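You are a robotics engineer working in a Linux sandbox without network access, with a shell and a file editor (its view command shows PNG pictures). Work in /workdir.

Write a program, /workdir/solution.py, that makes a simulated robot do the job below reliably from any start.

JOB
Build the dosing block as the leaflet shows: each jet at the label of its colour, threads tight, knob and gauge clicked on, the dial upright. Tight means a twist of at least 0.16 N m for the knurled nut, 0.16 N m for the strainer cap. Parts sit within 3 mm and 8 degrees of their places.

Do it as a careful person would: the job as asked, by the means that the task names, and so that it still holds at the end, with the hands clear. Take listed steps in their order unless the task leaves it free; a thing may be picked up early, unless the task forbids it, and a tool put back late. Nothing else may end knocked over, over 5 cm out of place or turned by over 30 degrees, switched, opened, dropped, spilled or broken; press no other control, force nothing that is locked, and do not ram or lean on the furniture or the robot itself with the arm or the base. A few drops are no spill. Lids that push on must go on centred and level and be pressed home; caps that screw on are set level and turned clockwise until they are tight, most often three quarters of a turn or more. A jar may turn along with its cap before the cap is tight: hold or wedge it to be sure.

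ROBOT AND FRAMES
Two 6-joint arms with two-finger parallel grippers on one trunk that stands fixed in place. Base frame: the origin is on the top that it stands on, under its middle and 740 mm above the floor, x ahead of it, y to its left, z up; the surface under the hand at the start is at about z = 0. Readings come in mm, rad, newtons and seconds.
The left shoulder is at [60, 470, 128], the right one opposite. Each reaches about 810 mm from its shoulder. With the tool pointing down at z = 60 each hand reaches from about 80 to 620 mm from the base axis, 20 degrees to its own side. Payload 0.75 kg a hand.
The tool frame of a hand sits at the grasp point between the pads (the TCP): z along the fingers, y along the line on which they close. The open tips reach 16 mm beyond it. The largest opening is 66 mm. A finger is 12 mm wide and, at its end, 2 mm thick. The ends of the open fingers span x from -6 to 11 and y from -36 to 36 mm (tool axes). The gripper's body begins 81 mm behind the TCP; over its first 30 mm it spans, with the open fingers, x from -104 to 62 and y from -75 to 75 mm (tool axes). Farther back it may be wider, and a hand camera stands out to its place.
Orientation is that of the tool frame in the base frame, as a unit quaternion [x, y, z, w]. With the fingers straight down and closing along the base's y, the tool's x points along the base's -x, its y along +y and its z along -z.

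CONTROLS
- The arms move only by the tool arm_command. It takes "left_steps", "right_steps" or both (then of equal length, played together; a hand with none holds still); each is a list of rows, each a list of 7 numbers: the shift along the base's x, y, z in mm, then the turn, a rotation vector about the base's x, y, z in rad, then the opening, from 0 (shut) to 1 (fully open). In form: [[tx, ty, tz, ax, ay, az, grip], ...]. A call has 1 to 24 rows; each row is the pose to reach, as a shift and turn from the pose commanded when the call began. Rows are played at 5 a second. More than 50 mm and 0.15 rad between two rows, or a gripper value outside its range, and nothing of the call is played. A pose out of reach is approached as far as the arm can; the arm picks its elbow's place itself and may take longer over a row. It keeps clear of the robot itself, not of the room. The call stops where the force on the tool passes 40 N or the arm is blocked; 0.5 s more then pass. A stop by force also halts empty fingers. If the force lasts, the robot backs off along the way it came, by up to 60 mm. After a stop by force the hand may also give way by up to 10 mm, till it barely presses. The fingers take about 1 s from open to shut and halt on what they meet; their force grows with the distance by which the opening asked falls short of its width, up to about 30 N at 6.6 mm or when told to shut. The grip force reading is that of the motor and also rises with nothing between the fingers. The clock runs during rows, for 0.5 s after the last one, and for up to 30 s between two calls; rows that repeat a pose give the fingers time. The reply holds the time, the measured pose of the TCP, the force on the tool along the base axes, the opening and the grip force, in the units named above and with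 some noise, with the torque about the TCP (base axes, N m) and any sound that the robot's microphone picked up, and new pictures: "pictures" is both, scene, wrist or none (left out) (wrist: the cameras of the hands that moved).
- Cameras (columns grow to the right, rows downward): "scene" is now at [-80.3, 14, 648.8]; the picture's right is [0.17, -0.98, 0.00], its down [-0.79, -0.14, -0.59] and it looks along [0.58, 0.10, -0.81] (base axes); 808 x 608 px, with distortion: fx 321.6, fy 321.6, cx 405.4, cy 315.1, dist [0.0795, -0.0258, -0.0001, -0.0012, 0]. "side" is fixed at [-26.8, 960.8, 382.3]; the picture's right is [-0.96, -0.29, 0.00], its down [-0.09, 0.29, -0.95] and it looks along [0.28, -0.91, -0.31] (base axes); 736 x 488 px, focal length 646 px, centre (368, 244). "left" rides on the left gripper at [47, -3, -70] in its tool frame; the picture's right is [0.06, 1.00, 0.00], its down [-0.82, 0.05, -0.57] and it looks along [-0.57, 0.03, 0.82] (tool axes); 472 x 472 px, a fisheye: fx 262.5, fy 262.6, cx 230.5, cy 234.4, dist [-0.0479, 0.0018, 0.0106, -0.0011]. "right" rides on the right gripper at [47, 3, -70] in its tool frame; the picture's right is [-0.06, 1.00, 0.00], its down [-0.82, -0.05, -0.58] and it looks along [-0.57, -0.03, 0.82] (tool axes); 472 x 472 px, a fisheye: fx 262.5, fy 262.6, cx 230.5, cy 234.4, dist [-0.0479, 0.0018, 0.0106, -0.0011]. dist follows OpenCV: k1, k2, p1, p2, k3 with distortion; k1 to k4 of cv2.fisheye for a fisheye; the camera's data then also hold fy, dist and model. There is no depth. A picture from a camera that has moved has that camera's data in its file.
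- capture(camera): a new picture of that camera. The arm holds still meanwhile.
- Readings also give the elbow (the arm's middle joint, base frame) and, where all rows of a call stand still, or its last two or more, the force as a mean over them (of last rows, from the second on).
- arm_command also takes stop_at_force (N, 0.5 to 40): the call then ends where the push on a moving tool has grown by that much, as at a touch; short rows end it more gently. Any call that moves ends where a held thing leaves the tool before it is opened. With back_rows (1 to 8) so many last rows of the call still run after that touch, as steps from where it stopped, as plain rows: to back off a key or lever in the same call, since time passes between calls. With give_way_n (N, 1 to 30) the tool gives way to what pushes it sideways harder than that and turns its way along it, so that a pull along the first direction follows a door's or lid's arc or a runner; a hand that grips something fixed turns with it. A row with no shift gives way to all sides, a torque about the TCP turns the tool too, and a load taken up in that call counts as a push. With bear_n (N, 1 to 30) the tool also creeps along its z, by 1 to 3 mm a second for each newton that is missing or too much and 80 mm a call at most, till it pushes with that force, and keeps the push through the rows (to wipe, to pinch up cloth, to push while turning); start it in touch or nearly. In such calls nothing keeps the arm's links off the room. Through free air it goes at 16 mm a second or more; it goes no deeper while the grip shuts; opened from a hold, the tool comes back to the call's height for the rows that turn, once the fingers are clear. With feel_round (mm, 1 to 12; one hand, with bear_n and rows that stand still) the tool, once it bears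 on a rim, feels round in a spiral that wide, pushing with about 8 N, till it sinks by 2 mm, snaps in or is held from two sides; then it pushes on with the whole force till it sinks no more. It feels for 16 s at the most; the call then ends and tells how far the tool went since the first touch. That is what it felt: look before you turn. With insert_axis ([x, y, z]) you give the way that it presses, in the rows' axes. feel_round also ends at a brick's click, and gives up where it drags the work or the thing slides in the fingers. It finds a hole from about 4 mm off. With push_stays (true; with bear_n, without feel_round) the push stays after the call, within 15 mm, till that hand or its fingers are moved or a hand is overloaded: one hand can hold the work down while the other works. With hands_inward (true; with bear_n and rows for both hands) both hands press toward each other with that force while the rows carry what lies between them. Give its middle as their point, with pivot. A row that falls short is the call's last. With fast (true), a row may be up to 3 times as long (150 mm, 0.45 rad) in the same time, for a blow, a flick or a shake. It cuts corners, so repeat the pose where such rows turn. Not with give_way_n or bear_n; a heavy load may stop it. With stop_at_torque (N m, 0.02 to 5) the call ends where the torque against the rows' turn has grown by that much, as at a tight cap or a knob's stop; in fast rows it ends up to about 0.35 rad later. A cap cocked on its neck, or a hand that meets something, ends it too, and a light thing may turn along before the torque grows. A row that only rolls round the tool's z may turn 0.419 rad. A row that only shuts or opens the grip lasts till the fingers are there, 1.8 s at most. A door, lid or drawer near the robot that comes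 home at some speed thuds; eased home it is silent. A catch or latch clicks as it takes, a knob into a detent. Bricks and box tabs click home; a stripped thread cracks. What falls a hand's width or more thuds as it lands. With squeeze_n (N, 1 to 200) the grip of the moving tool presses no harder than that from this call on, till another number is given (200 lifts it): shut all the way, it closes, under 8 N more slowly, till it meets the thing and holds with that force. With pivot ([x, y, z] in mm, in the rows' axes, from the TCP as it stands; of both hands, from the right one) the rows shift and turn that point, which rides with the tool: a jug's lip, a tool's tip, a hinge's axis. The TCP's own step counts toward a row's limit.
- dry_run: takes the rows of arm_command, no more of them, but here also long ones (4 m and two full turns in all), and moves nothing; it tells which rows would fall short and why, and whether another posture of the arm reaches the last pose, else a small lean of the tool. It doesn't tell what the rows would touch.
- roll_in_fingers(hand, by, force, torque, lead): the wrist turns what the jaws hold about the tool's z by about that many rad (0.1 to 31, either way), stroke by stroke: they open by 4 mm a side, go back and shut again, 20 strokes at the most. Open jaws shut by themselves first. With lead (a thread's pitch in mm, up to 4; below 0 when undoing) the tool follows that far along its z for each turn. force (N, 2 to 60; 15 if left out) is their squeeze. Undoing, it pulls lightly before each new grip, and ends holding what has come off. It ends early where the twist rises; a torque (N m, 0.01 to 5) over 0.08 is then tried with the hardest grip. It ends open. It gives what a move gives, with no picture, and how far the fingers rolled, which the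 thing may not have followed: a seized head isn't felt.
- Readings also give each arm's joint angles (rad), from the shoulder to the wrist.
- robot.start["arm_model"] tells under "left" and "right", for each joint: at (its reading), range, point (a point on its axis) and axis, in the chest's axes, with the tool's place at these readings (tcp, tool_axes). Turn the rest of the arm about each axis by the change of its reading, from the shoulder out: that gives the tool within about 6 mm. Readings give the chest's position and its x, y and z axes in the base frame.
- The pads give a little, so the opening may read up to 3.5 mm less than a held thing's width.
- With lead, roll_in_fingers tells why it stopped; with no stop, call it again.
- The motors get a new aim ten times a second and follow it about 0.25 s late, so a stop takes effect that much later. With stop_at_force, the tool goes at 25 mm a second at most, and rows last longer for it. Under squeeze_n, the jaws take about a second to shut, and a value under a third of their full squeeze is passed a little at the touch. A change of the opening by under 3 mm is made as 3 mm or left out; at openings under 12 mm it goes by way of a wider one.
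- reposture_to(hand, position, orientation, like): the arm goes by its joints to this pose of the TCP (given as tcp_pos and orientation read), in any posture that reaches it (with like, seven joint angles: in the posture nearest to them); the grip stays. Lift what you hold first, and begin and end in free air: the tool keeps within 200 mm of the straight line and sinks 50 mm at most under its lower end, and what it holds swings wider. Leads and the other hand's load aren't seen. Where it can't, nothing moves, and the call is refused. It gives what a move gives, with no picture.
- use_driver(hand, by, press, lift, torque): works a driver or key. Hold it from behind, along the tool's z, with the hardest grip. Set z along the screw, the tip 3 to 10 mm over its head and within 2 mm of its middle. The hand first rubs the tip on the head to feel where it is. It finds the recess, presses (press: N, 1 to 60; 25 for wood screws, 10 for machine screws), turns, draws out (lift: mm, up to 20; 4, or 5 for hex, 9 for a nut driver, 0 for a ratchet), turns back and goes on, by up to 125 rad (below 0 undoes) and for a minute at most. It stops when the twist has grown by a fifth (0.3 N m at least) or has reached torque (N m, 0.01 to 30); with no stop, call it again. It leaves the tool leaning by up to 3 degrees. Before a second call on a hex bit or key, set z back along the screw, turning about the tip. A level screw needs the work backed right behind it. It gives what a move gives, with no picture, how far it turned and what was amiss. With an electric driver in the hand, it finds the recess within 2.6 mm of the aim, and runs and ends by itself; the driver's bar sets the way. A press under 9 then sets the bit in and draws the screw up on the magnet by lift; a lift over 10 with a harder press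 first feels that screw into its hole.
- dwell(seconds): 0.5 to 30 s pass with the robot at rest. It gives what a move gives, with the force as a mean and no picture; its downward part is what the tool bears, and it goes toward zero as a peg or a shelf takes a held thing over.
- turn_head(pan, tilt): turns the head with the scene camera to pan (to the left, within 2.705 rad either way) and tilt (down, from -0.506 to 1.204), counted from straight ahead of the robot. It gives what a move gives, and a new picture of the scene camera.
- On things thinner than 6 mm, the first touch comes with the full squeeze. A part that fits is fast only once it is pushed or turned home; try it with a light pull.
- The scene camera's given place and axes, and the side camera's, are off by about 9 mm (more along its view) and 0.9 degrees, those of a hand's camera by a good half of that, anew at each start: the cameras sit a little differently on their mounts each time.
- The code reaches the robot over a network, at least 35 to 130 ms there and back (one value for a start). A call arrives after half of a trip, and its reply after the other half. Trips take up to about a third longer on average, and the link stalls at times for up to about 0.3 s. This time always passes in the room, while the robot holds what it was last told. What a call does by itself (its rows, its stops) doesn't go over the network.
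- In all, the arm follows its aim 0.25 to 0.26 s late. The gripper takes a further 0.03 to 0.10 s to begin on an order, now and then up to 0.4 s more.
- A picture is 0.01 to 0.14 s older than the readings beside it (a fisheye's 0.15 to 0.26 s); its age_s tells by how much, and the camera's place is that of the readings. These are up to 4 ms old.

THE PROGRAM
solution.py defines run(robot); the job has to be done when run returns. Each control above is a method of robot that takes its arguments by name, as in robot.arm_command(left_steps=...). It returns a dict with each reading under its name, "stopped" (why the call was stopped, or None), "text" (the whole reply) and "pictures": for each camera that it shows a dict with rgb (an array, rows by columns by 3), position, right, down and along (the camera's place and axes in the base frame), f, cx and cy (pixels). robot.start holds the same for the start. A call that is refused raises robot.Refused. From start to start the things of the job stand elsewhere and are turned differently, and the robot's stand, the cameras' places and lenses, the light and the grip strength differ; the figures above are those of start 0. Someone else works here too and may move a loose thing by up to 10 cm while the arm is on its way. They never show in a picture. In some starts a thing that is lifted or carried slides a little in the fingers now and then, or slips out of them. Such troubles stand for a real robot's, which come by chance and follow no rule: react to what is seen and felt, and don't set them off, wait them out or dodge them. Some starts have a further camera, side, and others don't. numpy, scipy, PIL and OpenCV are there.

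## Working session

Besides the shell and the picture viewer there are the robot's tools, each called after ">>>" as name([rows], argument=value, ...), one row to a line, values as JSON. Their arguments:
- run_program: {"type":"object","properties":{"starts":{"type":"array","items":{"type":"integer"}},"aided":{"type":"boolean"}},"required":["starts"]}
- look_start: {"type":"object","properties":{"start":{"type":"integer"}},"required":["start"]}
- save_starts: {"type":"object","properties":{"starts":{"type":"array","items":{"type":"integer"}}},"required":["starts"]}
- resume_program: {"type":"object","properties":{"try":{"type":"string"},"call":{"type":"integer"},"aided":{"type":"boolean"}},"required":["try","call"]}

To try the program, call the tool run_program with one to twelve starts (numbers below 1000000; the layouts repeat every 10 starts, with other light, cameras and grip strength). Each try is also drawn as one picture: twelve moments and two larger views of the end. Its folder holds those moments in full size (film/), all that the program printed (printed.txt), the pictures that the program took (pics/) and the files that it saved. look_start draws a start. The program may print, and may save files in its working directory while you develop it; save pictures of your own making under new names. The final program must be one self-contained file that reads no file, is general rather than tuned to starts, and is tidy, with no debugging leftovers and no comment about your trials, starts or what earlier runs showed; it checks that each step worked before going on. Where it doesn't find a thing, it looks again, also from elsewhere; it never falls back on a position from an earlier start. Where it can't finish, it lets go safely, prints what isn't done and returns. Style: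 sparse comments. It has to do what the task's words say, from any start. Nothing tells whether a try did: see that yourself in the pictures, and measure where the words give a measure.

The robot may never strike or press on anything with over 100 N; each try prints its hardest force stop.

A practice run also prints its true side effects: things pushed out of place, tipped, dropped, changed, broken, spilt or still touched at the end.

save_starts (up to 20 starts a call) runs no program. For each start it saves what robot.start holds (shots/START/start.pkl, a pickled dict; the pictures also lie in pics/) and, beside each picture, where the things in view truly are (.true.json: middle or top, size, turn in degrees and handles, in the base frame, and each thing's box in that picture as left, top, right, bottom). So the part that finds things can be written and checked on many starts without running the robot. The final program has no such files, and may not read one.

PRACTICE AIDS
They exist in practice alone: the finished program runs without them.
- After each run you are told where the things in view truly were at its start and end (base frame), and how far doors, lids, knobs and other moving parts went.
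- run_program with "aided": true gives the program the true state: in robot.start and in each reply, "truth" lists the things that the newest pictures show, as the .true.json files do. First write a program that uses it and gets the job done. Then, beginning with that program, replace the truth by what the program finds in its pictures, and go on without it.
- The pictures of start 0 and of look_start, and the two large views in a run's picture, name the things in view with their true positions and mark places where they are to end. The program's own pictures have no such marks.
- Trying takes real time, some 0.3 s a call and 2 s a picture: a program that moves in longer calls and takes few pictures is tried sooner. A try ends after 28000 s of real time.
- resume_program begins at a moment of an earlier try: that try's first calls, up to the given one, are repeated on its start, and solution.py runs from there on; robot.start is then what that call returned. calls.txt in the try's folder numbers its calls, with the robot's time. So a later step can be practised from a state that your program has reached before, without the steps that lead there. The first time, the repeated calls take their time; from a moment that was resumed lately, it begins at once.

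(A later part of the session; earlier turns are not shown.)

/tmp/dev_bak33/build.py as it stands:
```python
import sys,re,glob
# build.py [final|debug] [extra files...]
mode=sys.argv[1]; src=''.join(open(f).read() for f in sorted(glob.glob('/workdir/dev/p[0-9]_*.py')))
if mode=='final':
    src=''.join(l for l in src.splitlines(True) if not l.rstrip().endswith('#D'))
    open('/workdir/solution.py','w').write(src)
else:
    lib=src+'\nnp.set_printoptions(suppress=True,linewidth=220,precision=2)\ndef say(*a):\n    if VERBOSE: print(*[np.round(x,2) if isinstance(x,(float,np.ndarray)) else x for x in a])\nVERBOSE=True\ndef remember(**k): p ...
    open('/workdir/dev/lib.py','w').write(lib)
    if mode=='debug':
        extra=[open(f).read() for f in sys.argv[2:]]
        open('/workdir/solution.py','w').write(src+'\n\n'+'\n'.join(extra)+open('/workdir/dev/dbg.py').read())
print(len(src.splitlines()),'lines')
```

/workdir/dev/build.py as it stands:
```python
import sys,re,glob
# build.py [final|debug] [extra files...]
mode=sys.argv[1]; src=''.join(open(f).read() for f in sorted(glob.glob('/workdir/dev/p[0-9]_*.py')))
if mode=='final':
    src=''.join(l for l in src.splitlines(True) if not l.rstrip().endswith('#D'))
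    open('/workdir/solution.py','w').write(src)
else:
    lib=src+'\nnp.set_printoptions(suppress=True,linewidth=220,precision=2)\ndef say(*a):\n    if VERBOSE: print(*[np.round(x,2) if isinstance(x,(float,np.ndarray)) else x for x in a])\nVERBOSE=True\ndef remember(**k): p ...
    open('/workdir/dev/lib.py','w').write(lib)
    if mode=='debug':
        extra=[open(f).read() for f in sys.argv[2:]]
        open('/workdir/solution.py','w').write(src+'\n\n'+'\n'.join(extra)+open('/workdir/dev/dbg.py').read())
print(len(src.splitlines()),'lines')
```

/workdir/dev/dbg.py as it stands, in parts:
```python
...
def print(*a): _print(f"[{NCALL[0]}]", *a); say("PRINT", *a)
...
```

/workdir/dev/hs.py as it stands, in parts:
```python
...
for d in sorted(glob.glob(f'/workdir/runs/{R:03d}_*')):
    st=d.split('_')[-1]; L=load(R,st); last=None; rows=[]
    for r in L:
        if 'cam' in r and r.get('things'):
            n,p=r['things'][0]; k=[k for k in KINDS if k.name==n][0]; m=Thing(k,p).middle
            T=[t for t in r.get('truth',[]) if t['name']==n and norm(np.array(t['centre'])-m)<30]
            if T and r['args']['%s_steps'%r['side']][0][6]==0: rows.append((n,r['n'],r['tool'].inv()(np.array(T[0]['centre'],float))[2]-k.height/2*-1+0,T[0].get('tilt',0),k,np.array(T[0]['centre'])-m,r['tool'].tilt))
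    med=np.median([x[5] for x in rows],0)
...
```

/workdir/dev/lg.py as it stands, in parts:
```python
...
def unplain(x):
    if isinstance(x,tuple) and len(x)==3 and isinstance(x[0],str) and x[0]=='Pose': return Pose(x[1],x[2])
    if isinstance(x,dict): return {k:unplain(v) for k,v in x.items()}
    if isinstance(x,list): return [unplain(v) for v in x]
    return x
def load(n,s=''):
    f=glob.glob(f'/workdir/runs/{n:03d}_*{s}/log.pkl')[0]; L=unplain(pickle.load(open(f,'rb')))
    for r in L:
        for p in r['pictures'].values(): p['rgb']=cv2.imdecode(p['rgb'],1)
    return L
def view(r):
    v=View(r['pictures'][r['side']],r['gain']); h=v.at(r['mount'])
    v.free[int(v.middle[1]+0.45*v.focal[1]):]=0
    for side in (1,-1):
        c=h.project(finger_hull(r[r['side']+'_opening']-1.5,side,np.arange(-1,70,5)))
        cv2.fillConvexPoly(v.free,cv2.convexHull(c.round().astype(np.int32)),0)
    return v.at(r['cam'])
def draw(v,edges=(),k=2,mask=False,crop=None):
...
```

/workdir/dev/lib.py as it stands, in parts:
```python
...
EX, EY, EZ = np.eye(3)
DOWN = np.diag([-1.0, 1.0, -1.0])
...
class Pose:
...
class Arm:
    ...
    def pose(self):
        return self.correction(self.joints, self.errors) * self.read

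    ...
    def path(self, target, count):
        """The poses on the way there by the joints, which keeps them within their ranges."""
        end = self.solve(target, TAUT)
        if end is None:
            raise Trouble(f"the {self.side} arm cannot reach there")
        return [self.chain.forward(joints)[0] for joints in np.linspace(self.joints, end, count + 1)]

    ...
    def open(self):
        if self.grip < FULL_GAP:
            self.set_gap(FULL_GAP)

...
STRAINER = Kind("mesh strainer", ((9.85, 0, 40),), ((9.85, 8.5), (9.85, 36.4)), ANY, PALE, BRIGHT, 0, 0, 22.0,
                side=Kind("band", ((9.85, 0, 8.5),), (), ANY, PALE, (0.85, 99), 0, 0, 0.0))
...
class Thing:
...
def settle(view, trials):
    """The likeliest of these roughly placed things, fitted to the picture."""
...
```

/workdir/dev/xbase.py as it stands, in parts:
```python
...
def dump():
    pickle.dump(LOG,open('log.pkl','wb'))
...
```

```bash
cd /workdir/dev; sed -n '/^class Arm/,$p' p2_arm.py
```

```text
class Arm:
    """An arm with its hand and camera. Poses are true ones, as far as it is calibrated."""

    def __init__(self, robot, side):
        self.robot, self.side = robot, side
        self.chain = Chain(robot.start, side)
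        self.errors = np.zeros(11)
        self.gain, self.sounds = np.ones(3), ""
        self.note(robot.start)
        self.grip, self.drag, self.slant = min(self.gap, FULL_GAP), 4.0, np.zeros(3)
        self.mount = self.nominal = None

    def note(self, reply):
        self.reply = reply
        self.joints = np.array(reply[self.side + "_joint angles"])[JOINTS]
        self.read = Pose(reply[self.side + "_tcp_pos"], Rotation.from_quat(reply[self.side + "_orientation"]).as_matrix())
        self.gap = reply[self.side + "_opening"]
        self.force = np.array(reply[self.side + "_ft_force"])
        self.twist = -float(self.read.axis @ reply[self.side + "_wrist_torque"])
        self.sounds += reply.get("heard", "")
        return reply

    @property
    def snapped(self):
        """Whether something was heard to snap in, and not to pop out again."""
        return self.sounds.rfind("snap") > self.sounds.rfind("pop")

    @property
    def stretched(self):
        """Whether the elbow is so straight that further moves would only make the arm sink."""
        return self.joints[2] < STRAIGHT - 0.08

    def correction(self, joints, errors):
        """From the read pose to the true one, by the joints' offsets, their sag and the base's shift."""
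        pose, slope = self.chain.forward(joints)
        bent = joints + errors[:6]
        bent[1:3] += errors[6:8] * slope[2, 1:3] / 400
        return Pose(errors[8:]) * self.chain.forward(bent)[0] * pose.inv()

    @property
    def pose(self):
        return self.correction(self.joints, self.errors) * self.read

    def solve(self, target, elbow=BENT):
        """The joint readings at which the tool is at the target, or None."""
        joints = self.joints
        for _ in range(2):
            joints = self.chain.inverse(self.correction(joints, self.errors).inv() * target)
            if joints is None:
                return None
        return joints if joints[2] > elbow else None

    def leaned(self, target, most=0.7, elbow=BENT):
        """The pose with the least outward lean that makes it reachable, or None."""
        across = heading(bearing(target.p - self.chain.shoulder) - np.pi / 2)
        for lean in np.arange(0, most + 0.01, 0.03):
            pose = Pose(target.p, rot(across * lean) @ target.R)
            if self.solve(pose, elbow) is not None:
                return pose
        return None

    def play(self, steps, grip=None, **options):
        """Plays shifts and turns, each counted from the present command."""
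        self.grip = self.grip if grip is None else float(np.clip(grip, 0, FULL_GAP))
        rows = [[*map(float, step), self.grip / FULL_GAP] for step in steps]
        return self.note(self.robot.arm_command(**{self.side + "_steps": rows}, **options))

    def shift(self, step, stride=30.0, **options):
        count = int(max(1, np.ceil(norm(step[:3]) / stride), np.ceil(norm(step[3:]) / 0.12)))
        for rows in np.array_split(np.arange(count), -(-count // 20)):
            reply = self.play([step * (i + 1) / count for i in range(len(rows))], **options)
            if reply["stopped"]:
                break
        return reply

    def error(self, target):
        """The shift and turn that the readings have to make for the tool to be at the target."""
        return (self.read * self.pose.inv() * target).minus(self.read)

    def move(self, target, stride=30.0, elbow=BENT):
        """Goes straight to the target, and leans the tool as far as the elbow needs it."""
        unhindered(self.shift(self.error(self.leaned(target, elbow=elbow) or target), stride))

    def rise(self, height):
        for _ in range(3):
            if self.pose.p[2] < height - 12:
                self.move(self.pose.up(height - self.pose.p[2]))

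    def path(self, target, count):
        """The poses on the way there by the joints, which keeps them within their ranges."""
        end = self.solve(target, TAUT)
        if end is None:
            raise Trouble(f"the {self.side} arm cannot reach there")
        return [self.chain.forward(joints)[0] for joints in np.linspace(self.joints, end, count + 1)]

    def sweep(self, target):
        path, last = self.path(target, 8), self.read
        steps = np.array([a.minus(b) for a, b in zip(path, path[1:])])
        path = self.path(target, int(8 * np.linalg.norm(steps.reshape(8, 2, 3) / [[36], [0.125]], axis=2).max()) + 1)
        for first in range(1, len(path), 20):
            rows = path[first:first + 20]
            unhindered(self.play([pose.minus(last) for pose in rows]))
            last = rows[-1]

    def reaches(self, target, gap):
        """Whether the tool can come down to the target without meeting the robot itself."""
        above = self.leaned(target.up(max(40, self.pose.p[2] - target.p[2]))) or target
        steps = [pose.minus(self.read) for pose in self.path(above, 4)[1:]] + [self.error(target.up(-2))]
        rows = [[*map(float, step), min(1.0, gap / FULL_GAP)] for step in steps]
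        return "fall short" not in self.robot.dry_run(**{self.side + "_steps": rows})["text"]

    def travel(self, target, height=CRUISE):
        self.rise(height)
        self.sweep(self.leaned(target.up(max(0, height - target.p[2]))) or target)
        if target.p[2] < height:
            self.move(target)

    def park(self):
        rest = Pose(self.chain.shoulder * [1, 1, 0] + [260, 0, 230], DOWN)
        if norm(rest.p - self.pose.p) > 60:
            self.travel(rest, 220)

    def lower(self, target, point, push=6.0, stride=14.0):
        """Lowers the tool in shortening steps and steers the given point of it by the readings.
        Tells whether it touched something before it got there."""
        for count in range(60):
            level = self.leaned(target.up(self.pose.p[2] - target.p[2]), 0.2, TAUT) or target
            error = np.r_[target(point) - self.pose(point), level.minus(self.pose)[3:]]
            say("  lower", error * [1, 1, 1, 57.3, 57.3, 57.3], self.force, self.drag)  #D
            if error[2] > -0.7 or "out of reach" in self.reply["text"] and count > 8:
                break
            step = error * [0.7, 0.7, 0, 0.4, 0.4, 0.4]
            step[:3] -= np.cross(step[3:], self.pose.R @ point)
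            step[2] = -np.clip(-0.55 * error[2], 1.2 if norm(error[:2]) < 0.8 else 0.6, stride)
            if self.play([step])["stopped"] or self.force[2] > self.drag + push:
                return True
        return False

    def approach(self, target, point):
        """Comes down through free air, and notes the drag of the joints on the way."""
        forces = []
        while self.pose.p[2] > target.p[2] + 5 and len(forces) < 12:
            error = target.minus(self.pose)
            self.move(self.pose.plus(error * [0.9, 0.9, 0.65, 0.7, 0.7, 0.7]), 14, TAUT)
            forces.append(self.force[2])
            if self.force[2] > 17:
                return True
        self.drag = float(np.clip(max(forces[-2:], default=self.drag), 1, 9))
        return self.lower(target, point)

    def relax(self):
        """Takes the push off what the tool bears on."""
        for _ in range(20):
            if self.force[2] < self.drag + 2:
                break
            self.play([[0, 0, np.clip((self.force[2] - self.drag) / 5, 0.8, 3), 0, 0, 0]])

    def bear(self, push):
        """Sets the tool to push down with about this force."""
        for _ in range(5):
            if self.force[2] > push - 1.5:
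                break
            self.play([[0, 0, -np.clip((push - self.force[2]) / 3, 0.8, 2.5), 0, 0, 0]])

    def roll(self, angle, step=np.zeros(6), rate=0.14, **options):
        """Turns the tool clockwise about its commanded axis, which slants from the read one."""
        axis = unit(self.read.axis + self.slant)
        shares = np.linspace(0, 1, int(abs(angle) / rate) + 2)[1:]
        return self.play([np.r_[step[:3] * t, rotvec(rot(step[3:] * t) @ rot(axis * angle * t))] for t in shares], **options)

    def unwind(self, joint, place):
        """Rolls the free tool till its last joint reads so, keeps it in that place, and learns the slant."""
        for _ in range(8):
            angle = float(np.clip(self.joints[5] - joint, -1.4, 1.4))
            step = np.r_[0.7 * (place.p - self.pose.p), 0.6 * rotvec(swing(self.pose.axis, place.axis))]
            say("  unwind", angle, step * [1, 1, 1, 57.3, 57.3, 57.3], self.slant * 57.3)  #D
            if abs(angle) < 0.2 and norm(step[:3] * [1, 1, 0.5]) < 0.8 and norm(step[3:]) < 0.008:
                break
            before = self.read.axis
            unhindered(self.roll(angle * (abs(angle) > 0.2), step))
            if abs(angle) > 0.8:
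                drift = self.read.axis - rot(step[3:]) @ before
                self.slant = self.slant + 0.5 * np.linalg.lstsq(rot(before * angle) - np.eye(3), drift, rcond=1e-3)[0]

    def set_gap(self, gap):
        self.play(np.zeros((3, 6)), gap)

    def open(self):
        if self.grip < FULL_GAP:
            self.set_gap(FULL_GAP)

    def look(self):
        picture = self.play(np.zeros((2, 6)), pictures="wrist")["pictures"][self.side]
        view = View(picture, self.gain)
        if self.nominal is None:
            self.mount = self.nominal = self.read.inv() * view.pose
        self.read.R = view.pose.R @ self.nominal.R.T
        in_hand = view.at(self.mount)
        view.free[int(view.middle[1] + 0.45 * view.focal[1]):] = 0
        for side in (1, -1):
            corners = in_hand.project(finger_hull(self.gap - 1.5, side, np.arange(-1, 70, 5)))
            cv2.fillConvexPoly(view.free, cv2.convexHull(corners.round().astype(np.int32)), 0)
        return view.at(self.pose * self.mount)


# ---------------------------------------------------------------- calibration

ARM_SPREAD = [0.02, 0.02, 0.03, 0.03, 0.05, 0.05, 0.006, 0.006, 1, 1, 1]
MOUNT_SPREAD = [5, 5, 5, 0.012, 0.012, 0.012]


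def weights(info, floor):
    return np.linalg.cholesky(np.linalg.inv(np.linalg.pinv(info) + np.diag(floor) ** 2)).T


class Calibration:
    """Fits an arm's errors and its camera's mount to pictures of the block and of the fingers."""

    def __init__(self, arm, block, known):
        self.arm, self.block, self.home = arm, block, block.pose
        block_spread = [0.5, 0.5, 0.2, 1e-3, 1e-3, 2e-3] if known else [50, 50, 0.2, 1e-3, 1e-3, 0.2]
        self.spread = np.r_[ARM_SPREAD, MOUNT_SPREAD, block_spread]
        self.shots, self.views, self.fingers = [], [], None

    def add(self, view):
        arm = self.arm
        score, seen = find_block(view, self.block.pose.p, 60, colours=self.block.colours)
        say("calibration picture", score)  #D
        if score > 0.5:
            match = align(view, seen.outline(view), seen.pose.p, (5, 5, 5, 0.05, 0.05, 0.05), (2, 1.5, 1.5))
            self.shots.append((arm.joints, arm.read, view.pose.inv() * match.motion * seen.pose,
                               weights(match.info, [0.3] * 3 + [0.002] * 3)))
            self.views.append(view)
            self.fit()

    def add_fingers(self):
        view = self.views[0].at(self.arm.mount)
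        view.rgb = np.max([v.rgb for v in self.views], 0)
        view.free = np.ones_like(view.free)
        match = align(view, finger_edges(self.arm.gap), np.zeros(3), (4, 4, 4, 0.01, 0.01, 0.01), (14, 10, 7, 4, 3, 2, 2))
        say("fingers", match.score, match.motion.minus(Pose()) * [1, 1, 1, 57.3, 57.3, 57.3])  #D
        if match.score > 0.7:
            self.fingers = match.motion.inv() * self.arm.mount, weights(match.info, [0.5] * 3 + [0.004] * 3)
            self.fit()

    def unpack(self, x):
        x = x * self.spread
        return x[:11], self.arm.nominal.plus(x[11:17]), self.home.plus(x[17:])

    def misfit(self, x):
        errors, mount, block = self.unpack(x)
        rows = [weight @ (self.arm.correction(joints, errors) * read * mount * seen).minus(block)
                for joints, read, seen, weight in self.shots]
        if self.fingers:
            seen, weight = self.fingers
            rows.append(weight @ (mount * seen.inv()).minus(Pose()))
        return np.concatenate([x, *rows])

    def fit(self):
        result = least_squares(self.misfit, np.zeros(len(self.spread)), loss="soft_l1", f_scale=3)
        self.arm.errors, self.arm.mount, self.block.pose = self.unpack(result.x)
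        self.error = float(np.sqrt(np.mean(result.fun[len(self.spread):] ** 2)))
        say("fit", self.error, self.arm.errors[:8] * 1000, self.arm.errors[8:], (result.x * self.spread)[11:] * ([1, 1, 1, 57.3, 57.3, 57.3] * 2))  #D


def calibrate(arm, block, known):
    """Looks at the block from several sides. Unless it is known, the block's pose is fitted too."""
    if not known:
        block.pose = Pose(block.pose.p * [1, 1, 0], rot(bearing(block.pose.R[:, 0]) * EZ))
    calibration = Calibration(arm, block, known)
    arm.open()
    arm.errors = np.zeros(11)
    for roll, out, aside, distance in ((0, 0, 0, 170), (1.2, 0.3, 0, 150), (2.4, 0, 0.25, 130), (0.6, 0.1, -0.3, 110),
                                       (-0.6, 0.35, 0.2, 110), (-2.4, 0.15, 0, 130), (-1.3, 0, -0.2, 150), (0, 0, 0, 100)):
        middle = block.pose(DECK * EZ)
        azimuth = bearing(middle - arm.chain.shoulder)
        for lean in np.arange(out, 1.0, 0.08):
            R = rot(azimuth * EZ) @ rot([aside, -lean, 0]) @ rot(roll * EZ) @ DOWN
            pose = Pose(middle - R[:, 2] * distance / R[2, 2] ** 2, R)
            if arm.solve(pose) is not None:
                arm.travel(pose, 140 if calibration.shots else CRUISE)
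                calibration.add(arm.look())
                break
        if len(calibration.shots) == 1:
            arm.gain = arm.gain * block.white_balance(calibration.views[0].at(arm.pose * arm.mount))
    if len(calibration.shots) < 5:
        raise Trouble(f"the {arm.side} hand's camera does not find the block")
    calibration.add_fingers()
    if calibration.error > 1.6:
        raise Trouble(f"the {arm.side} hand's pictures of the block do not agree")
```

```bash
cd /workdir/dev; cat lg.py; cat sh3.py | head -40; grep -h "seen mesh" ../runs/03[1-5]_start*/say.txt | awk '{print $(NF-2), $(NF-1)}' | sort -n | awk '{printf "%s/%s ", $1, $2}'
```

```text
import pickle,glob,numpy as np,cv2,sys
from lib import *
from cam import sheet
def unplain(x):
    if isinstance(x,tuple) and len(x)==3 and isinstance(x[0],str) and x[0]=='Pose': return Pose(x[1],x[2])
    if isinstance(x,dict): return {k:unplain(v) for k,v in x.items()}
    if isinstance(x,list): return [unplain(v) for v in x]
    return x
def load(n,s=''):
    f=glob.glob(f'/workdir/runs/{n:03d}_*{s}/log.pkl')[0]; L=unplain(pickle.load(open(f,'rb')))
    for r in L:
        for p in r['pictures'].values(): p['rgb']=cv2.imdecode(p['rgb'],1)
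    return L
def view(r):
    v=View(r['pictures'][r['side']],r['gain']); h=v.at(r['mount'])
    v.free[int(v.middle[1]+0.45*v.focal[1]):]=0
    for side in (1,-1):
        c=h.project(finger_hull(r[r['side']+'_opening']-1.5,side,np.arange(-1,70,5)))
        cv2.fillConvexPoly(v.free,cv2.convexHull(c.round().astype(np.int32)),0)
    return v.at(r['cam'])
def draw(v,edges=(),k=2,mask=False,crop=None):
    im=cv2.resize(v.rgb.clip(0,255).astype('u1'),None,fx=k,fy=k,interpolation=cv2.INTER_CUBIC)
    if mask:
        m=cv2.resize(v.free,None,fx=k,fy=k)<.5; im[m]=im[m]*.7+[60,0,60]
    for i,e in enumerate(edges):
        P=e.points if hasattr(e,'points') else e
        for u in v.project(P): cv2.circle(im,tuple(int(x) for x in ((u+.5)*k-.5).round()),1,[(255,0,255),(0,255,255),(255,0,0),(0,255,0)][i%4],-1)
    if crop is not None:
        c,h=crop; u=(v.project(c)*k).astype(int); h*=k; im=np.pad(im,((h,h),(h,h),(0,0)))[max(u[1],0):max(u[1],0)+2*h,max(u[0],0):max(u[0],0)+2*h]
    return im
class Rb:
    def __init__(s,st): s.start=st
from lg import *
import lib; lib.VERBOSE=False
ims=[]
for a in sys.argv[2:]:
    st,cs=a.split(':'); L=load(int(sys.argv[1]),f'start{st}')
    for c in cs.split(','):
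        r=[r for r in L if r['n']>=int(c) and 'cam' in r][0]; v=view(r)
        th=[Thing([k for k in KINDS if k.name==n][0],p) for n,p in r.get('things',[])]
        im=draw(v,[t.outline(v) for t in th],k=1); cv2.putText(im,f"{st}:{r['n']} {r['side']} {r['tool'].p.round()}",(5,15),0,.5,(255,255,0),1); ims.append(im)
while len(ims)%4: ims.append(ims[0]*0)
cv2.imwrite('/tmp/a.png',np.vstack([np.hstack(ims[i:i+4]) for i in range(0,len(ims),4)])[...,::-1])
0.16/0.7 0.32/0.82 0.34/0.85 0.43/0.82 0.46/0.78 0.46/0.8 0.49/0.84 0.51/0.72 0.52/0.8 0.59/0.76 0.59/0.85 0.67/0.69 0.74/0.75 0.76/0.79 0.76/0.8 0.79/0.79 0.8/0.73 0.91/0.81 0.95/0.77 0.95/0.83 1.01/0.79 1.15/0.75 1.18/0.82 1.19/0.88 1.35/0.85 1.45/0.75 1.67/0.85 1.96/0.75 2.58/0.93 2.7/0.75 2.88/0.84 2.92/0.86 3.02/0.84 3.02/0.9 3.1/0.85 3.16/0.88 3.19/0.58 3.27/0.9 3.28/0.83 3.39/0.7 3.39/0.82 3.43/0.91 3.44/0.68 3.45/0.78 3.47/0.85 3.49/0.8 3.49/0.84 3.49/0.93 3.51/0.74 3.53/0.89 3.55/0.86 3.56/0.85 3.57/0.8 3.58/0.88 3.6/0.91 3.65/0.9 3.68/0.74 3.69/0.86 3.71/0.66 3.74/0.91 3.76/0.89 3.81/0.87 3.82/0.87 3.83/0.87 3.83/0.89 3.84/0.81 3.85/0.84 3.88/0.84 3.88/0.86 3.89/0.85 3.9/0.87 3.92/0.9 3.93/0.86 3.94/0.89 4.0/0.82 4.0/0.86 4.02/0.78 4.05/0.86 4.05/0.89 4.06/0.9 4.13/0.88 4.19/0.85 4.21/0.87 4.25/0.83 4.25/0.89 4.26/0.84 4.35/0.8 4.35/0.85 4.37/0.82 4.4/0.85 4.49/0.83 4.6/0.8 4.6/0.83 4.66/0.83 4.69/0.79 4.73/0.86 4.75/0.74 4.94/0.87 28.93/0.72 29.31/0.69 60.53/0.93 77.6/0.55 80.4/0.64 81.63/0.69 86.08/0.59 87.98/0.86 88.03/0.81 88.43/0.82 88.44/0.86 88.48/0.82 88.62/0.68 89.03/0.73 89.17/0.68 89.36/0.74 89.48/0.9 89.52/0.79 89.72/0.79 89.9/0.92 89.96/0.74 90.81/0.71 91.0/0.76 91.26/0.76 91.39/0.79 91.4/0.8 91.41/0.55 91.42/0.6 91.5/0.72 94.08/0.77 95.0/0.62 95.6/0.76 95.91/0.66 177.81/0.87 178.09/0.78 178.23/0.82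 179.25/0.78 
```

```bash
cd /workdir/dev; export OMP_NUM_THREADS=1 OPENBLAS_NUM_THREADS=1; python build.py lib; grep -H "seen mesh" ../runs/0[23]?_start*/say.txt | awk '$(NF-2)>150' | sed 's/..\/runs\///'; cat > s1.py <<'E'
from lg import *
import lib, os; lib.VERBOSE=False
out=[]
for d in sorted(glob.glob('/workdir/runs/03[1-5]_start*')):
    if not os.path.exists(d+'/log.pkl'): continue
    L=unplain(pickle.load(open(d+'/log.pkl','rb')))
    for r in L:
        if 'cam' in r and r.get('things') and r['things'][0][0]=='mesh strainer':
            r={k:r[k] for k in ('pictures','side','gain','mount','cam','tool','things','n',r['side']+'_opening')}
            r['pictures']={r['side']:r['pictures'][r['side']]}; r['run']=os.path.basename(d); out.append(r)
    del L
from types import SimpleNamespace
def plain(x):
    if isinstance(x, Pose): return ("Pose", x.p, x.R)
    if isinstance(x, dict): return {k: plain(v) for k, v in x.items()}
    if isinstance(x, (list, tuple)): return [plain(v) for v in x]
    return x
pickle.dump(plain(out),open('/tmp/str.pkl','wb')); print(len(out))
E
timeout 500 python s1.py
```

```text
1878 lines
021_start21/say.txt:[777] seen mesh strainer [ 327.41 -118.38   41.02] 179.19 0.91 180.01
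031_start41/say.txt:[910] seen mesh strainer [ 326.86 -118.2    40.47] 179.25 0.78 -180.01
034_start69/say.txt:[548] seen mesh strainer [ 89.7  183.21  39.98] 177.81 0.87 -180.0
034_start69/say.txt:[551] seen mesh strainer [ 90.68 183.19  37.42] 178.09 0.78 180.0
034_start69/say.txt:[554] seen mesh strainer [ 89.81 183.5   39.19] 178.23 0.82 -180.0
121
```

```bash
cd /workdir/dev; export OMP_NUM_THREADS=1 OPENBLAS_NUM_THREADS=1; grep -n -B3 -A12 "^\[910\] seen mesh" ../runs/031_start41/say.txt | cut -c1-190; cat > s2.py <<'E'
from lg import *
import lib; lib.VERBOSE=False
R=unplain(pickle.load(open('/tmp/str.pkl','rb')))
for r in R:
    for p in r['pictures'].values(): p['rgb']=cv2.imdecode(p['rgb'],1)
flip=Pose([0,0,40],DOWN)
rows=[]
for i,r in enumerate(R):
    v=view(r); pose=r['things'][0][1]; gap=r[r['side']+'_opening']
    held=gap<22
    if held: continue
    if pose.p[2]>25 and pose.tilt<0.2: continue
    lying=0.2<pose.tilt<2.9
    if not lying:
        m=pose(20*EZ); pose=Pose(m-20*EZ)
    a,=settle(v,[Thing(STRAINER,pose)]); b,=settle(v,[Thing(STRAINER,pose*flip)])
    rows.append((lying,a.score-b.score,r['run'],r['n'],a.score,b.score,np.degrees(r['things'][0][1].tilt),i))
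for x in sorted(rows): print(x[0],x[2],x[3],'%.2f | %.2f %.2f tilt %.0f'%(x[1],*x[4:7]),x[7])
E
timeout 500 python s2.py
```

```text
316-[903] PLACED knurled nut 0.82 [-0.1  -0.24  0.36 -0.33  0.3   0.  ]
317-[903] checkpoint 12
318-[909]  observed [('strainer cap', 334, -185, 28, 0.81, 0.0), ('mesh strainer', 327, -118, 21, 0.82, 3.1)]
319:[910] seen mesh strainer [ 326.86 -118.2    40.47] 179.25 0.78 -180.01
320-[914] leaned look 0.82 [-1.8  -1.65 -0.16] 140.15
321-[919] gripped 18.4 [15.78  1.35 -6.72] short 0.58
322-[922] spot [160.18 123.18  10.85] [-0.26  0.97  0.  ] 1.04
323-[925] held [0.8, 0.73, 0.7, 0.7, 0.75, 0.74, 0.64, 0.1, 0.31] [ 17.7    0.18 -11.14] moved [ 1.92  0.18 -4.42 -0.    1.11  0.  ] axis [-36.     0.    44.58]
324-[925]  observed []
325-[945] put down [159.36 123.88   9.19] [-14.88  55.33   0.32]
326-[951]  observed [('mesh strainer', 151, 145, 9, 0.75, 1.6)]
327-[952] seen mesh strainer [146.19 164.02   9.02] 89.36 0.74 15.08
328-[957] leaned look 0.63 [-0.03  0.07  0.43] 50.06
329-[964] gripped 18.2 [17.36 -0.61 22.34] short 0.6
330-[967] spot [154.06  89.57   2.79] [ 0.05 -0.18  0.98] -1.38
331-[970] held [0.51, 0.62, 0.48, 0.56, 0.62, 0.59, 0.57, 0.49, 0.5] [15.27 -0.58 31.4 ] moved [-2.09 -0.58  9.06  0.4   0.67 -0.  ] axis [-44.21   0.25 -36.45]
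False 034_start69 559 -0.08 | 0.76 0.83 tilt 179 80
True 034_start69 507 -0.13 | 0.79 0.92 tilt 88 78
True 035_start62 235 -0.01 | 0.72 0.72 tilt 91 92
True 034_start69 596 0.03 | 0.64 0.61 tilt 88 82
True 034_start62 188 0.04 | 0.62 0.58 tilt 81 41
True 035_start62 194 0.04 | 0.74 0.70 tilt 91 90
True 034_start62 227 0.07 | 0.61 0.54 tilt 91 43
True 035_start66 94 0.08 | 0.79 0.71 tilt 90 108
True 034_start62 91 0.09 | 0.90 0.81 tilt 88 38
True 035_start63 461 0.10 | 0.86 0.76 tilt 63 96
True 035_start67 465 0.10 | 0.85 0.75 tilt 89 113
True 035_start65 780 0.10 | 0.84 0.73 tilt 89 104
True 034_start68 831 0.14 | 0.87 0.73 tilt 91 55
True 034_start65 88 0.14 | 0.93 0.78 tilt 90 51
True 034_start60 181 0.15 | 0.90 0.75 tilt 90 30
True 035_start64 268 0.15 | 0.92 0.77 tilt 88 100
True 034_start61 87 0.16 | 0.92 0.76 tilt 90 34
True 034_start64 1128 0.16 | 0.83 0.67 tilt 89 47
True 034_start62 207 0.17 | 0.62 0.45 tilt 78 42
True 035_start68 820 0.23 | 0.91 0.68 tilt 89 117
True 034_start68 873 0.42 | 0.79 0.37 tilt 90 57
```

```bash
cd /workdir/dev; export OMP_NUM_THREADS=1 OPENBLAS_NUM_THREADS=1; sed -n 331,350p ../runs/031_start41/say.txt | cut -c1-200; python - <<'E'
import re
s=open('s1.py').read()
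s=s.replace("""    for r in L:
        if 'cam' in r and r.get('things') and r['things'][0][0]=='mesh strainer':
""","""    last=None
    for q in L:
        if 'cam' in q: last=q
        if last is not None and q.get('things') and q['things'][0][0]=='mesh strainer':
            r=dict(last,things=q['things'])
""").replace("03[1-5]_start*","0[23][0-9]_start*")
open('s1.py','w').write(s)
E
timeout 550 python s1.py
```

```text
[970] held [0.51, 0.62, 0.48, 0.56, 0.62, 0.59, 0.57, 0.49, 0.5] [15.27 -0.58 31.4 ] moved [-2.09 -0.58  9.06  0.4   0.67 -0.  ] axis [-44.21   0.25 -36.45]
[970]  observed [('knurled nut', 188, -5, 22, 0.66, 0.0)]
[986] SHORT
[987] SHORT
[987] put down [154.95  90.95  -2.45] [ 2.52 -9.88 56.39]
[990] SHORT
[992]  observed []
[992] inspect failed True
[996]  observed [('mesh strainer', 153, 101, 23, 0.94, 0.0), ('flow knob', 177, -116, 13, 0.84, 0.0)]
[999]  observed [('mesh strainer', 152, 101, 21, 0.75, 0.0)]
[1000] seen mesh strainer [152.38 100.78   1.03] 0.95 0.77 0.0
[1006] gripped 18.4 [ 1.75 -0.75 37.59] short -0.43
[1011] block 0.98 0.64 [-0.21  0.29  0.21 -0.02  0.08 -0.08] 258.57
[1014] held [0.76, 0.75, 0.57, 0.78, 0.71, 0.72, 0.66, 0.38, 0.82] [ 1.46  0.01 38.2 ] moved [-0.29  0.01  0.61  0.27 -1.14 -0.  ] axis [  2.57   0.27 -57.24]
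[1014] block 0.95 0.54 [-0.04  0.05  0.47 -0.03 -0.15 -0.11] 188.79
[1026] foot [ 0.11  0.37 -0.24] True drag 4.4
[1026] checkpoint 12
[1035] block 0.89 0.56 [ 0.   -0.21  0.25 -0.02  0.18  0.03] 198.03
[1035] PLACED mesh strainer 0.85 [-0.48 -0.05  1.62 -0.52  2.06  0.  ]
[1035] checkpoint 13
251
```

```bash
cd /workdir/dev; export OMP_NUM_THREADS=1 OPENBLAS_NUM_THREADS=1; timeout 500 python s2.py > /tmp/s2.txt; grep -c False /tmp/s2.txt; grep False /tmp/s2.txt | head -24; grep False /tmp/s2.txt | awk '{print $4}' | awk '{a[NR]=$1} END {print a[int(NR*.25)], a[int(NR*.5)], a[int(NR*.75)]}'; grep True /tmp/s2.txt | head -14; cat > s3.py <<'E'
from lg import *
import lib; lib.VERBOSE=False
R=unplain(pickle.load(open('/tmp/str.pkl','rb')))
ims=[]
for r in R:
    if r['run'] in sys.argv[1:]:
        for p in r['pictures'].values(): p['rgb']=cv2.imdecode(p['rgb'],1)
        v=view(r); t=Thing(STRAINER,r['things'][0][1])
        im=cv2.resize(draw(v,[],k=3,crop=(t.middle,60)),(300,300)); cv2.putText(im,f"{r['run']}:{r['n']} t{np.degrees(t.pose.tilt):.0f}",(5,15),0,.5,(255,255,0),1); ims.append(im)
while len(ims)%5: ims.append(ims[0]*0)
cv2.imwrite('/tmp/a.png',np.vstack([np.hstack(ims[i:i+5]) for i in range(0,len(ims),5)])[...,::-1])
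E
python s3.py 031_start41 033_start61 021_start21
```

```text
88
False 034_start68 1367 -0.12 | 0.70 0.82 tilt 4 157
False 034_start69 550 -0.11 | 0.62 0.74 tilt 178 175
False 034_start60 220 -0.11 | 0.70 0.81 tilt 3 73
False 033_start62 1002 -0.10 | 0.63 0.73 tilt 3 31
False 034_start69 553 -0.10 | 0.76 0.86 tilt 178 176
False 034_start62 59 -0.09 | 0.76 0.85 tilt 3 83
False 035_start64 312 -0.09 | 0.72 0.81 tilt 5 214
False 034_start69 547 -0.08 | 0.74 0.82 tilt 178 174
False 034_start69 559 -0.08 | 0.76 0.83 tilt 179 177
False 033_start69 933 -0.07 | 0.81 0.88 tilt 4 64
False 033_start65 974 -0.06 | 0.77 0.84 tilt 1 44
False 035_start61 804 -0.06 | 0.65 0.71 tilt 3 190
False 034_start68 1165 -0.06 | 0.79 0.84 tilt 0 145
False 033_start67 960 -0.05 | 0.81 0.86 tilt 4 54
False 035_start61 762 -0.04 | 0.78 0.82 tilt 3 188
False 034_start68 1304 -0.04 | 0.78 0.83 tilt 4 153
False 033_start61 966 -0.04 | 0.70 0.74 tilt 3 26
False 034_start63 707 -0.03 | 0.78 0.81 tilt 4 101
False 035_start65 814 -0.03 | 0.83 0.86 tilt 5 221
False 035_start65 755 -0.03 | 0.74 0.77 tilt 4 217
False 035_start63 495 -0.03 | 0.81 0.84 tilt 1 207
False 035_start62 166 -0.02 | 0.83 0.85 tilt 4 193
False 035_start61 739 -0.02 | 0.76 0.78 tilt 3 187
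False 029_start49 943 -0.02 | 0.83 0.85 tilt 1 16
-0.02 0.02 0.07
True 034_start69 502 -0.13 | 0.66 0.79 tilt 88 171
True 034_start69 507 -0.13 | 0.79 0.92 tilt 88 172
True 034_start68 867 -0.08 | 0.60 0.68 tilt 91 126
True 035_start62 228 -0.04 | 0.54 0.58 tilt 91 197
True 035_start68 814 -0.03 | 0.74 0.77 tilt 90 245
True 034_start65 82 -0.03 | 0.78 0.80 tilt 91 116
True 035_start67 459 -0.02 | 0.74 0.77 tilt 91 238
True 034_start68 825 -0.02 | 0.76 0.78 tilt 91 123
True 035_start66 148 -0.01 | 0.74 0.75 tilt 29 230
True 035_start62 235 -0.01 | 0.72 0.72 tilt 91 198
True 034_start63 761 0.01 | 0.54 0.53 tilt 95 103
True 035_start65 774 0.01 | 0.73 0.72 tilt 90 218
True 035_start62 187 0.01 | 0.81 0.80 tilt 91 194
True 034_start69 496 0.01 | 0.74 0.73 tilt 88 170
```

View /tmp/a.png

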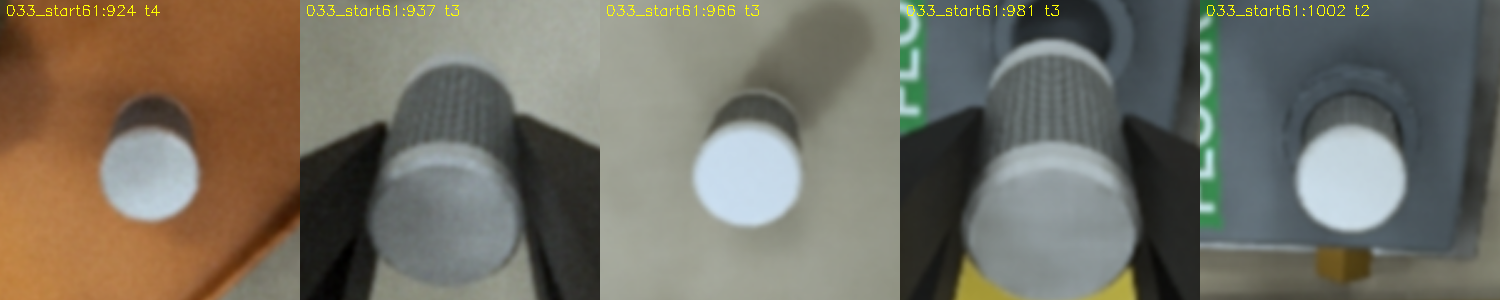

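```bash
cd /workdir/dev; export OMP_NUM_THREADS=1 OPENBLAS_NUM_THREADS=1; grep -H "\] seen " ../runs/02[0-9]_start*/say.txt ../runs/03[0-3]_start*/say.txt | awk '$(NF-2)>20' | sed 's/..\/runs\///; s/\/say.txt//' | awk '{print $1, $3, $4, $(NF-2), $(NF-1)}' | awk '{r=substr($1,1,3); if (r=="021"||r=="029"||r=="031"||r=="033"||r=="020"||r=="022") print}' | head -40; for s in 170 171 172 173 174 175 176 177 178 179; do echo $s $(wc -l < ../runs/036_start$s/calls.txt) $(ls ../runs/036_start$s/pics/*.png | wc -l); done; ls ../runs | cut -c1-3 | uniq -c | tail -18 | tr '\n' ' '
```

```text
021_start21:[777] mesh strainer 179.19 0.91
021_start21:[822] mesh strainer 89.87 0.76
021_start21:[855] mesh strainer 89.53 0.67
021_start25:[221] blue jet 91.8 0.94
021_start25:[223] blue jet 91.92 0.83
021_start27:[233] blue jet 92.7 0.88
021_start27:[235] blue jet 92.12 0.83
021_start27:[247] blue jet 92.26 0.83
021_start27:[251] blue jet 92.16 0.86
029_start45:[207] blue jet 91.6 0.94
029_start45:[210] blue jet 90.77 0.69
029_start47:[205] blue jet 89.12 0.87
029_start47:[208] blue jet 91.26 0.83
029_start47:[252] blue jet 90.68 0.85
031_start41:[910] mesh strainer 179.25 0.78
031_start41:[952] mesh strainer 89.36 0.74
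031_start55:[239] blue jet 88.22 0.92
031_start55:[242] blue jet 93.55 0.79
033_start65:[235] blue jet 86.65 0.8
033_start65:[238] blue jet 90.33 0.7
033_start67:[216] blue jet 87.93 0.83
033_start67:[219] blue jet 90.85 0.79
033_start67:[235] blue jet 95.27 0.87
033_start67:[241] blue jet 90.92 0.87
033_start67:[245] blue jet 92.07 0.74
170 1310 109
171 1320 111
172 1378 128
173 1269 106
174 1292 109
175 1519 126
176 1311 107
177 1401 133
178 1326 109
179 1275 105
      1 018       1 019       2 020      10 021       1 022      10 023       1 024      10 025       8 026       1 027       1 028      10 029       6 031       6 032      10 033       8 034       8 035      10 036 
```

```bash
cd /workdir/dev; cat > mont.py <<'E'
import cv2, numpy as np, glob, sys, os
d=glob.glob(f'/workdir/runs/{int(sys.argv[1]):03d}_start{sys.argv[2]}')[0]+'/pics/'
fs=sorted(glob.glob(d+'*_left.png')+glob.glob(d+'*_right.png'),key=lambda s:int(os.path.basename(s).split('_')[0]))
a,b=int(sys.argv[3]),int(sys.argv[4]); fs=fs[a:b]; t=[]
for f in fs:
    im=cv2.resize(cv2.imread(f)[50:290,110:350],(130,130),interpolation=cv2.INTER_AREA); cv2.putText(im,os.path.basename(f)[:-4].replace('_left','L').replace('_right','R'),(2,12),0,0.42,(0,255,255),1); t.append(im)
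while len(t)%13: t.append(t[0]*0)
cv2.imwrite(sys.argv[5] if len(sys.argv)>5 else '/tmp/a.png',np.vstack([np.hstack(t[i:i+13]) for i in range(0,len(t),13)]))
E
python mont.py 36 172 26 200 /tmp/a.png; python mont.py 36 177 26 200 /tmp/b.png
```

```text
(no output)
```

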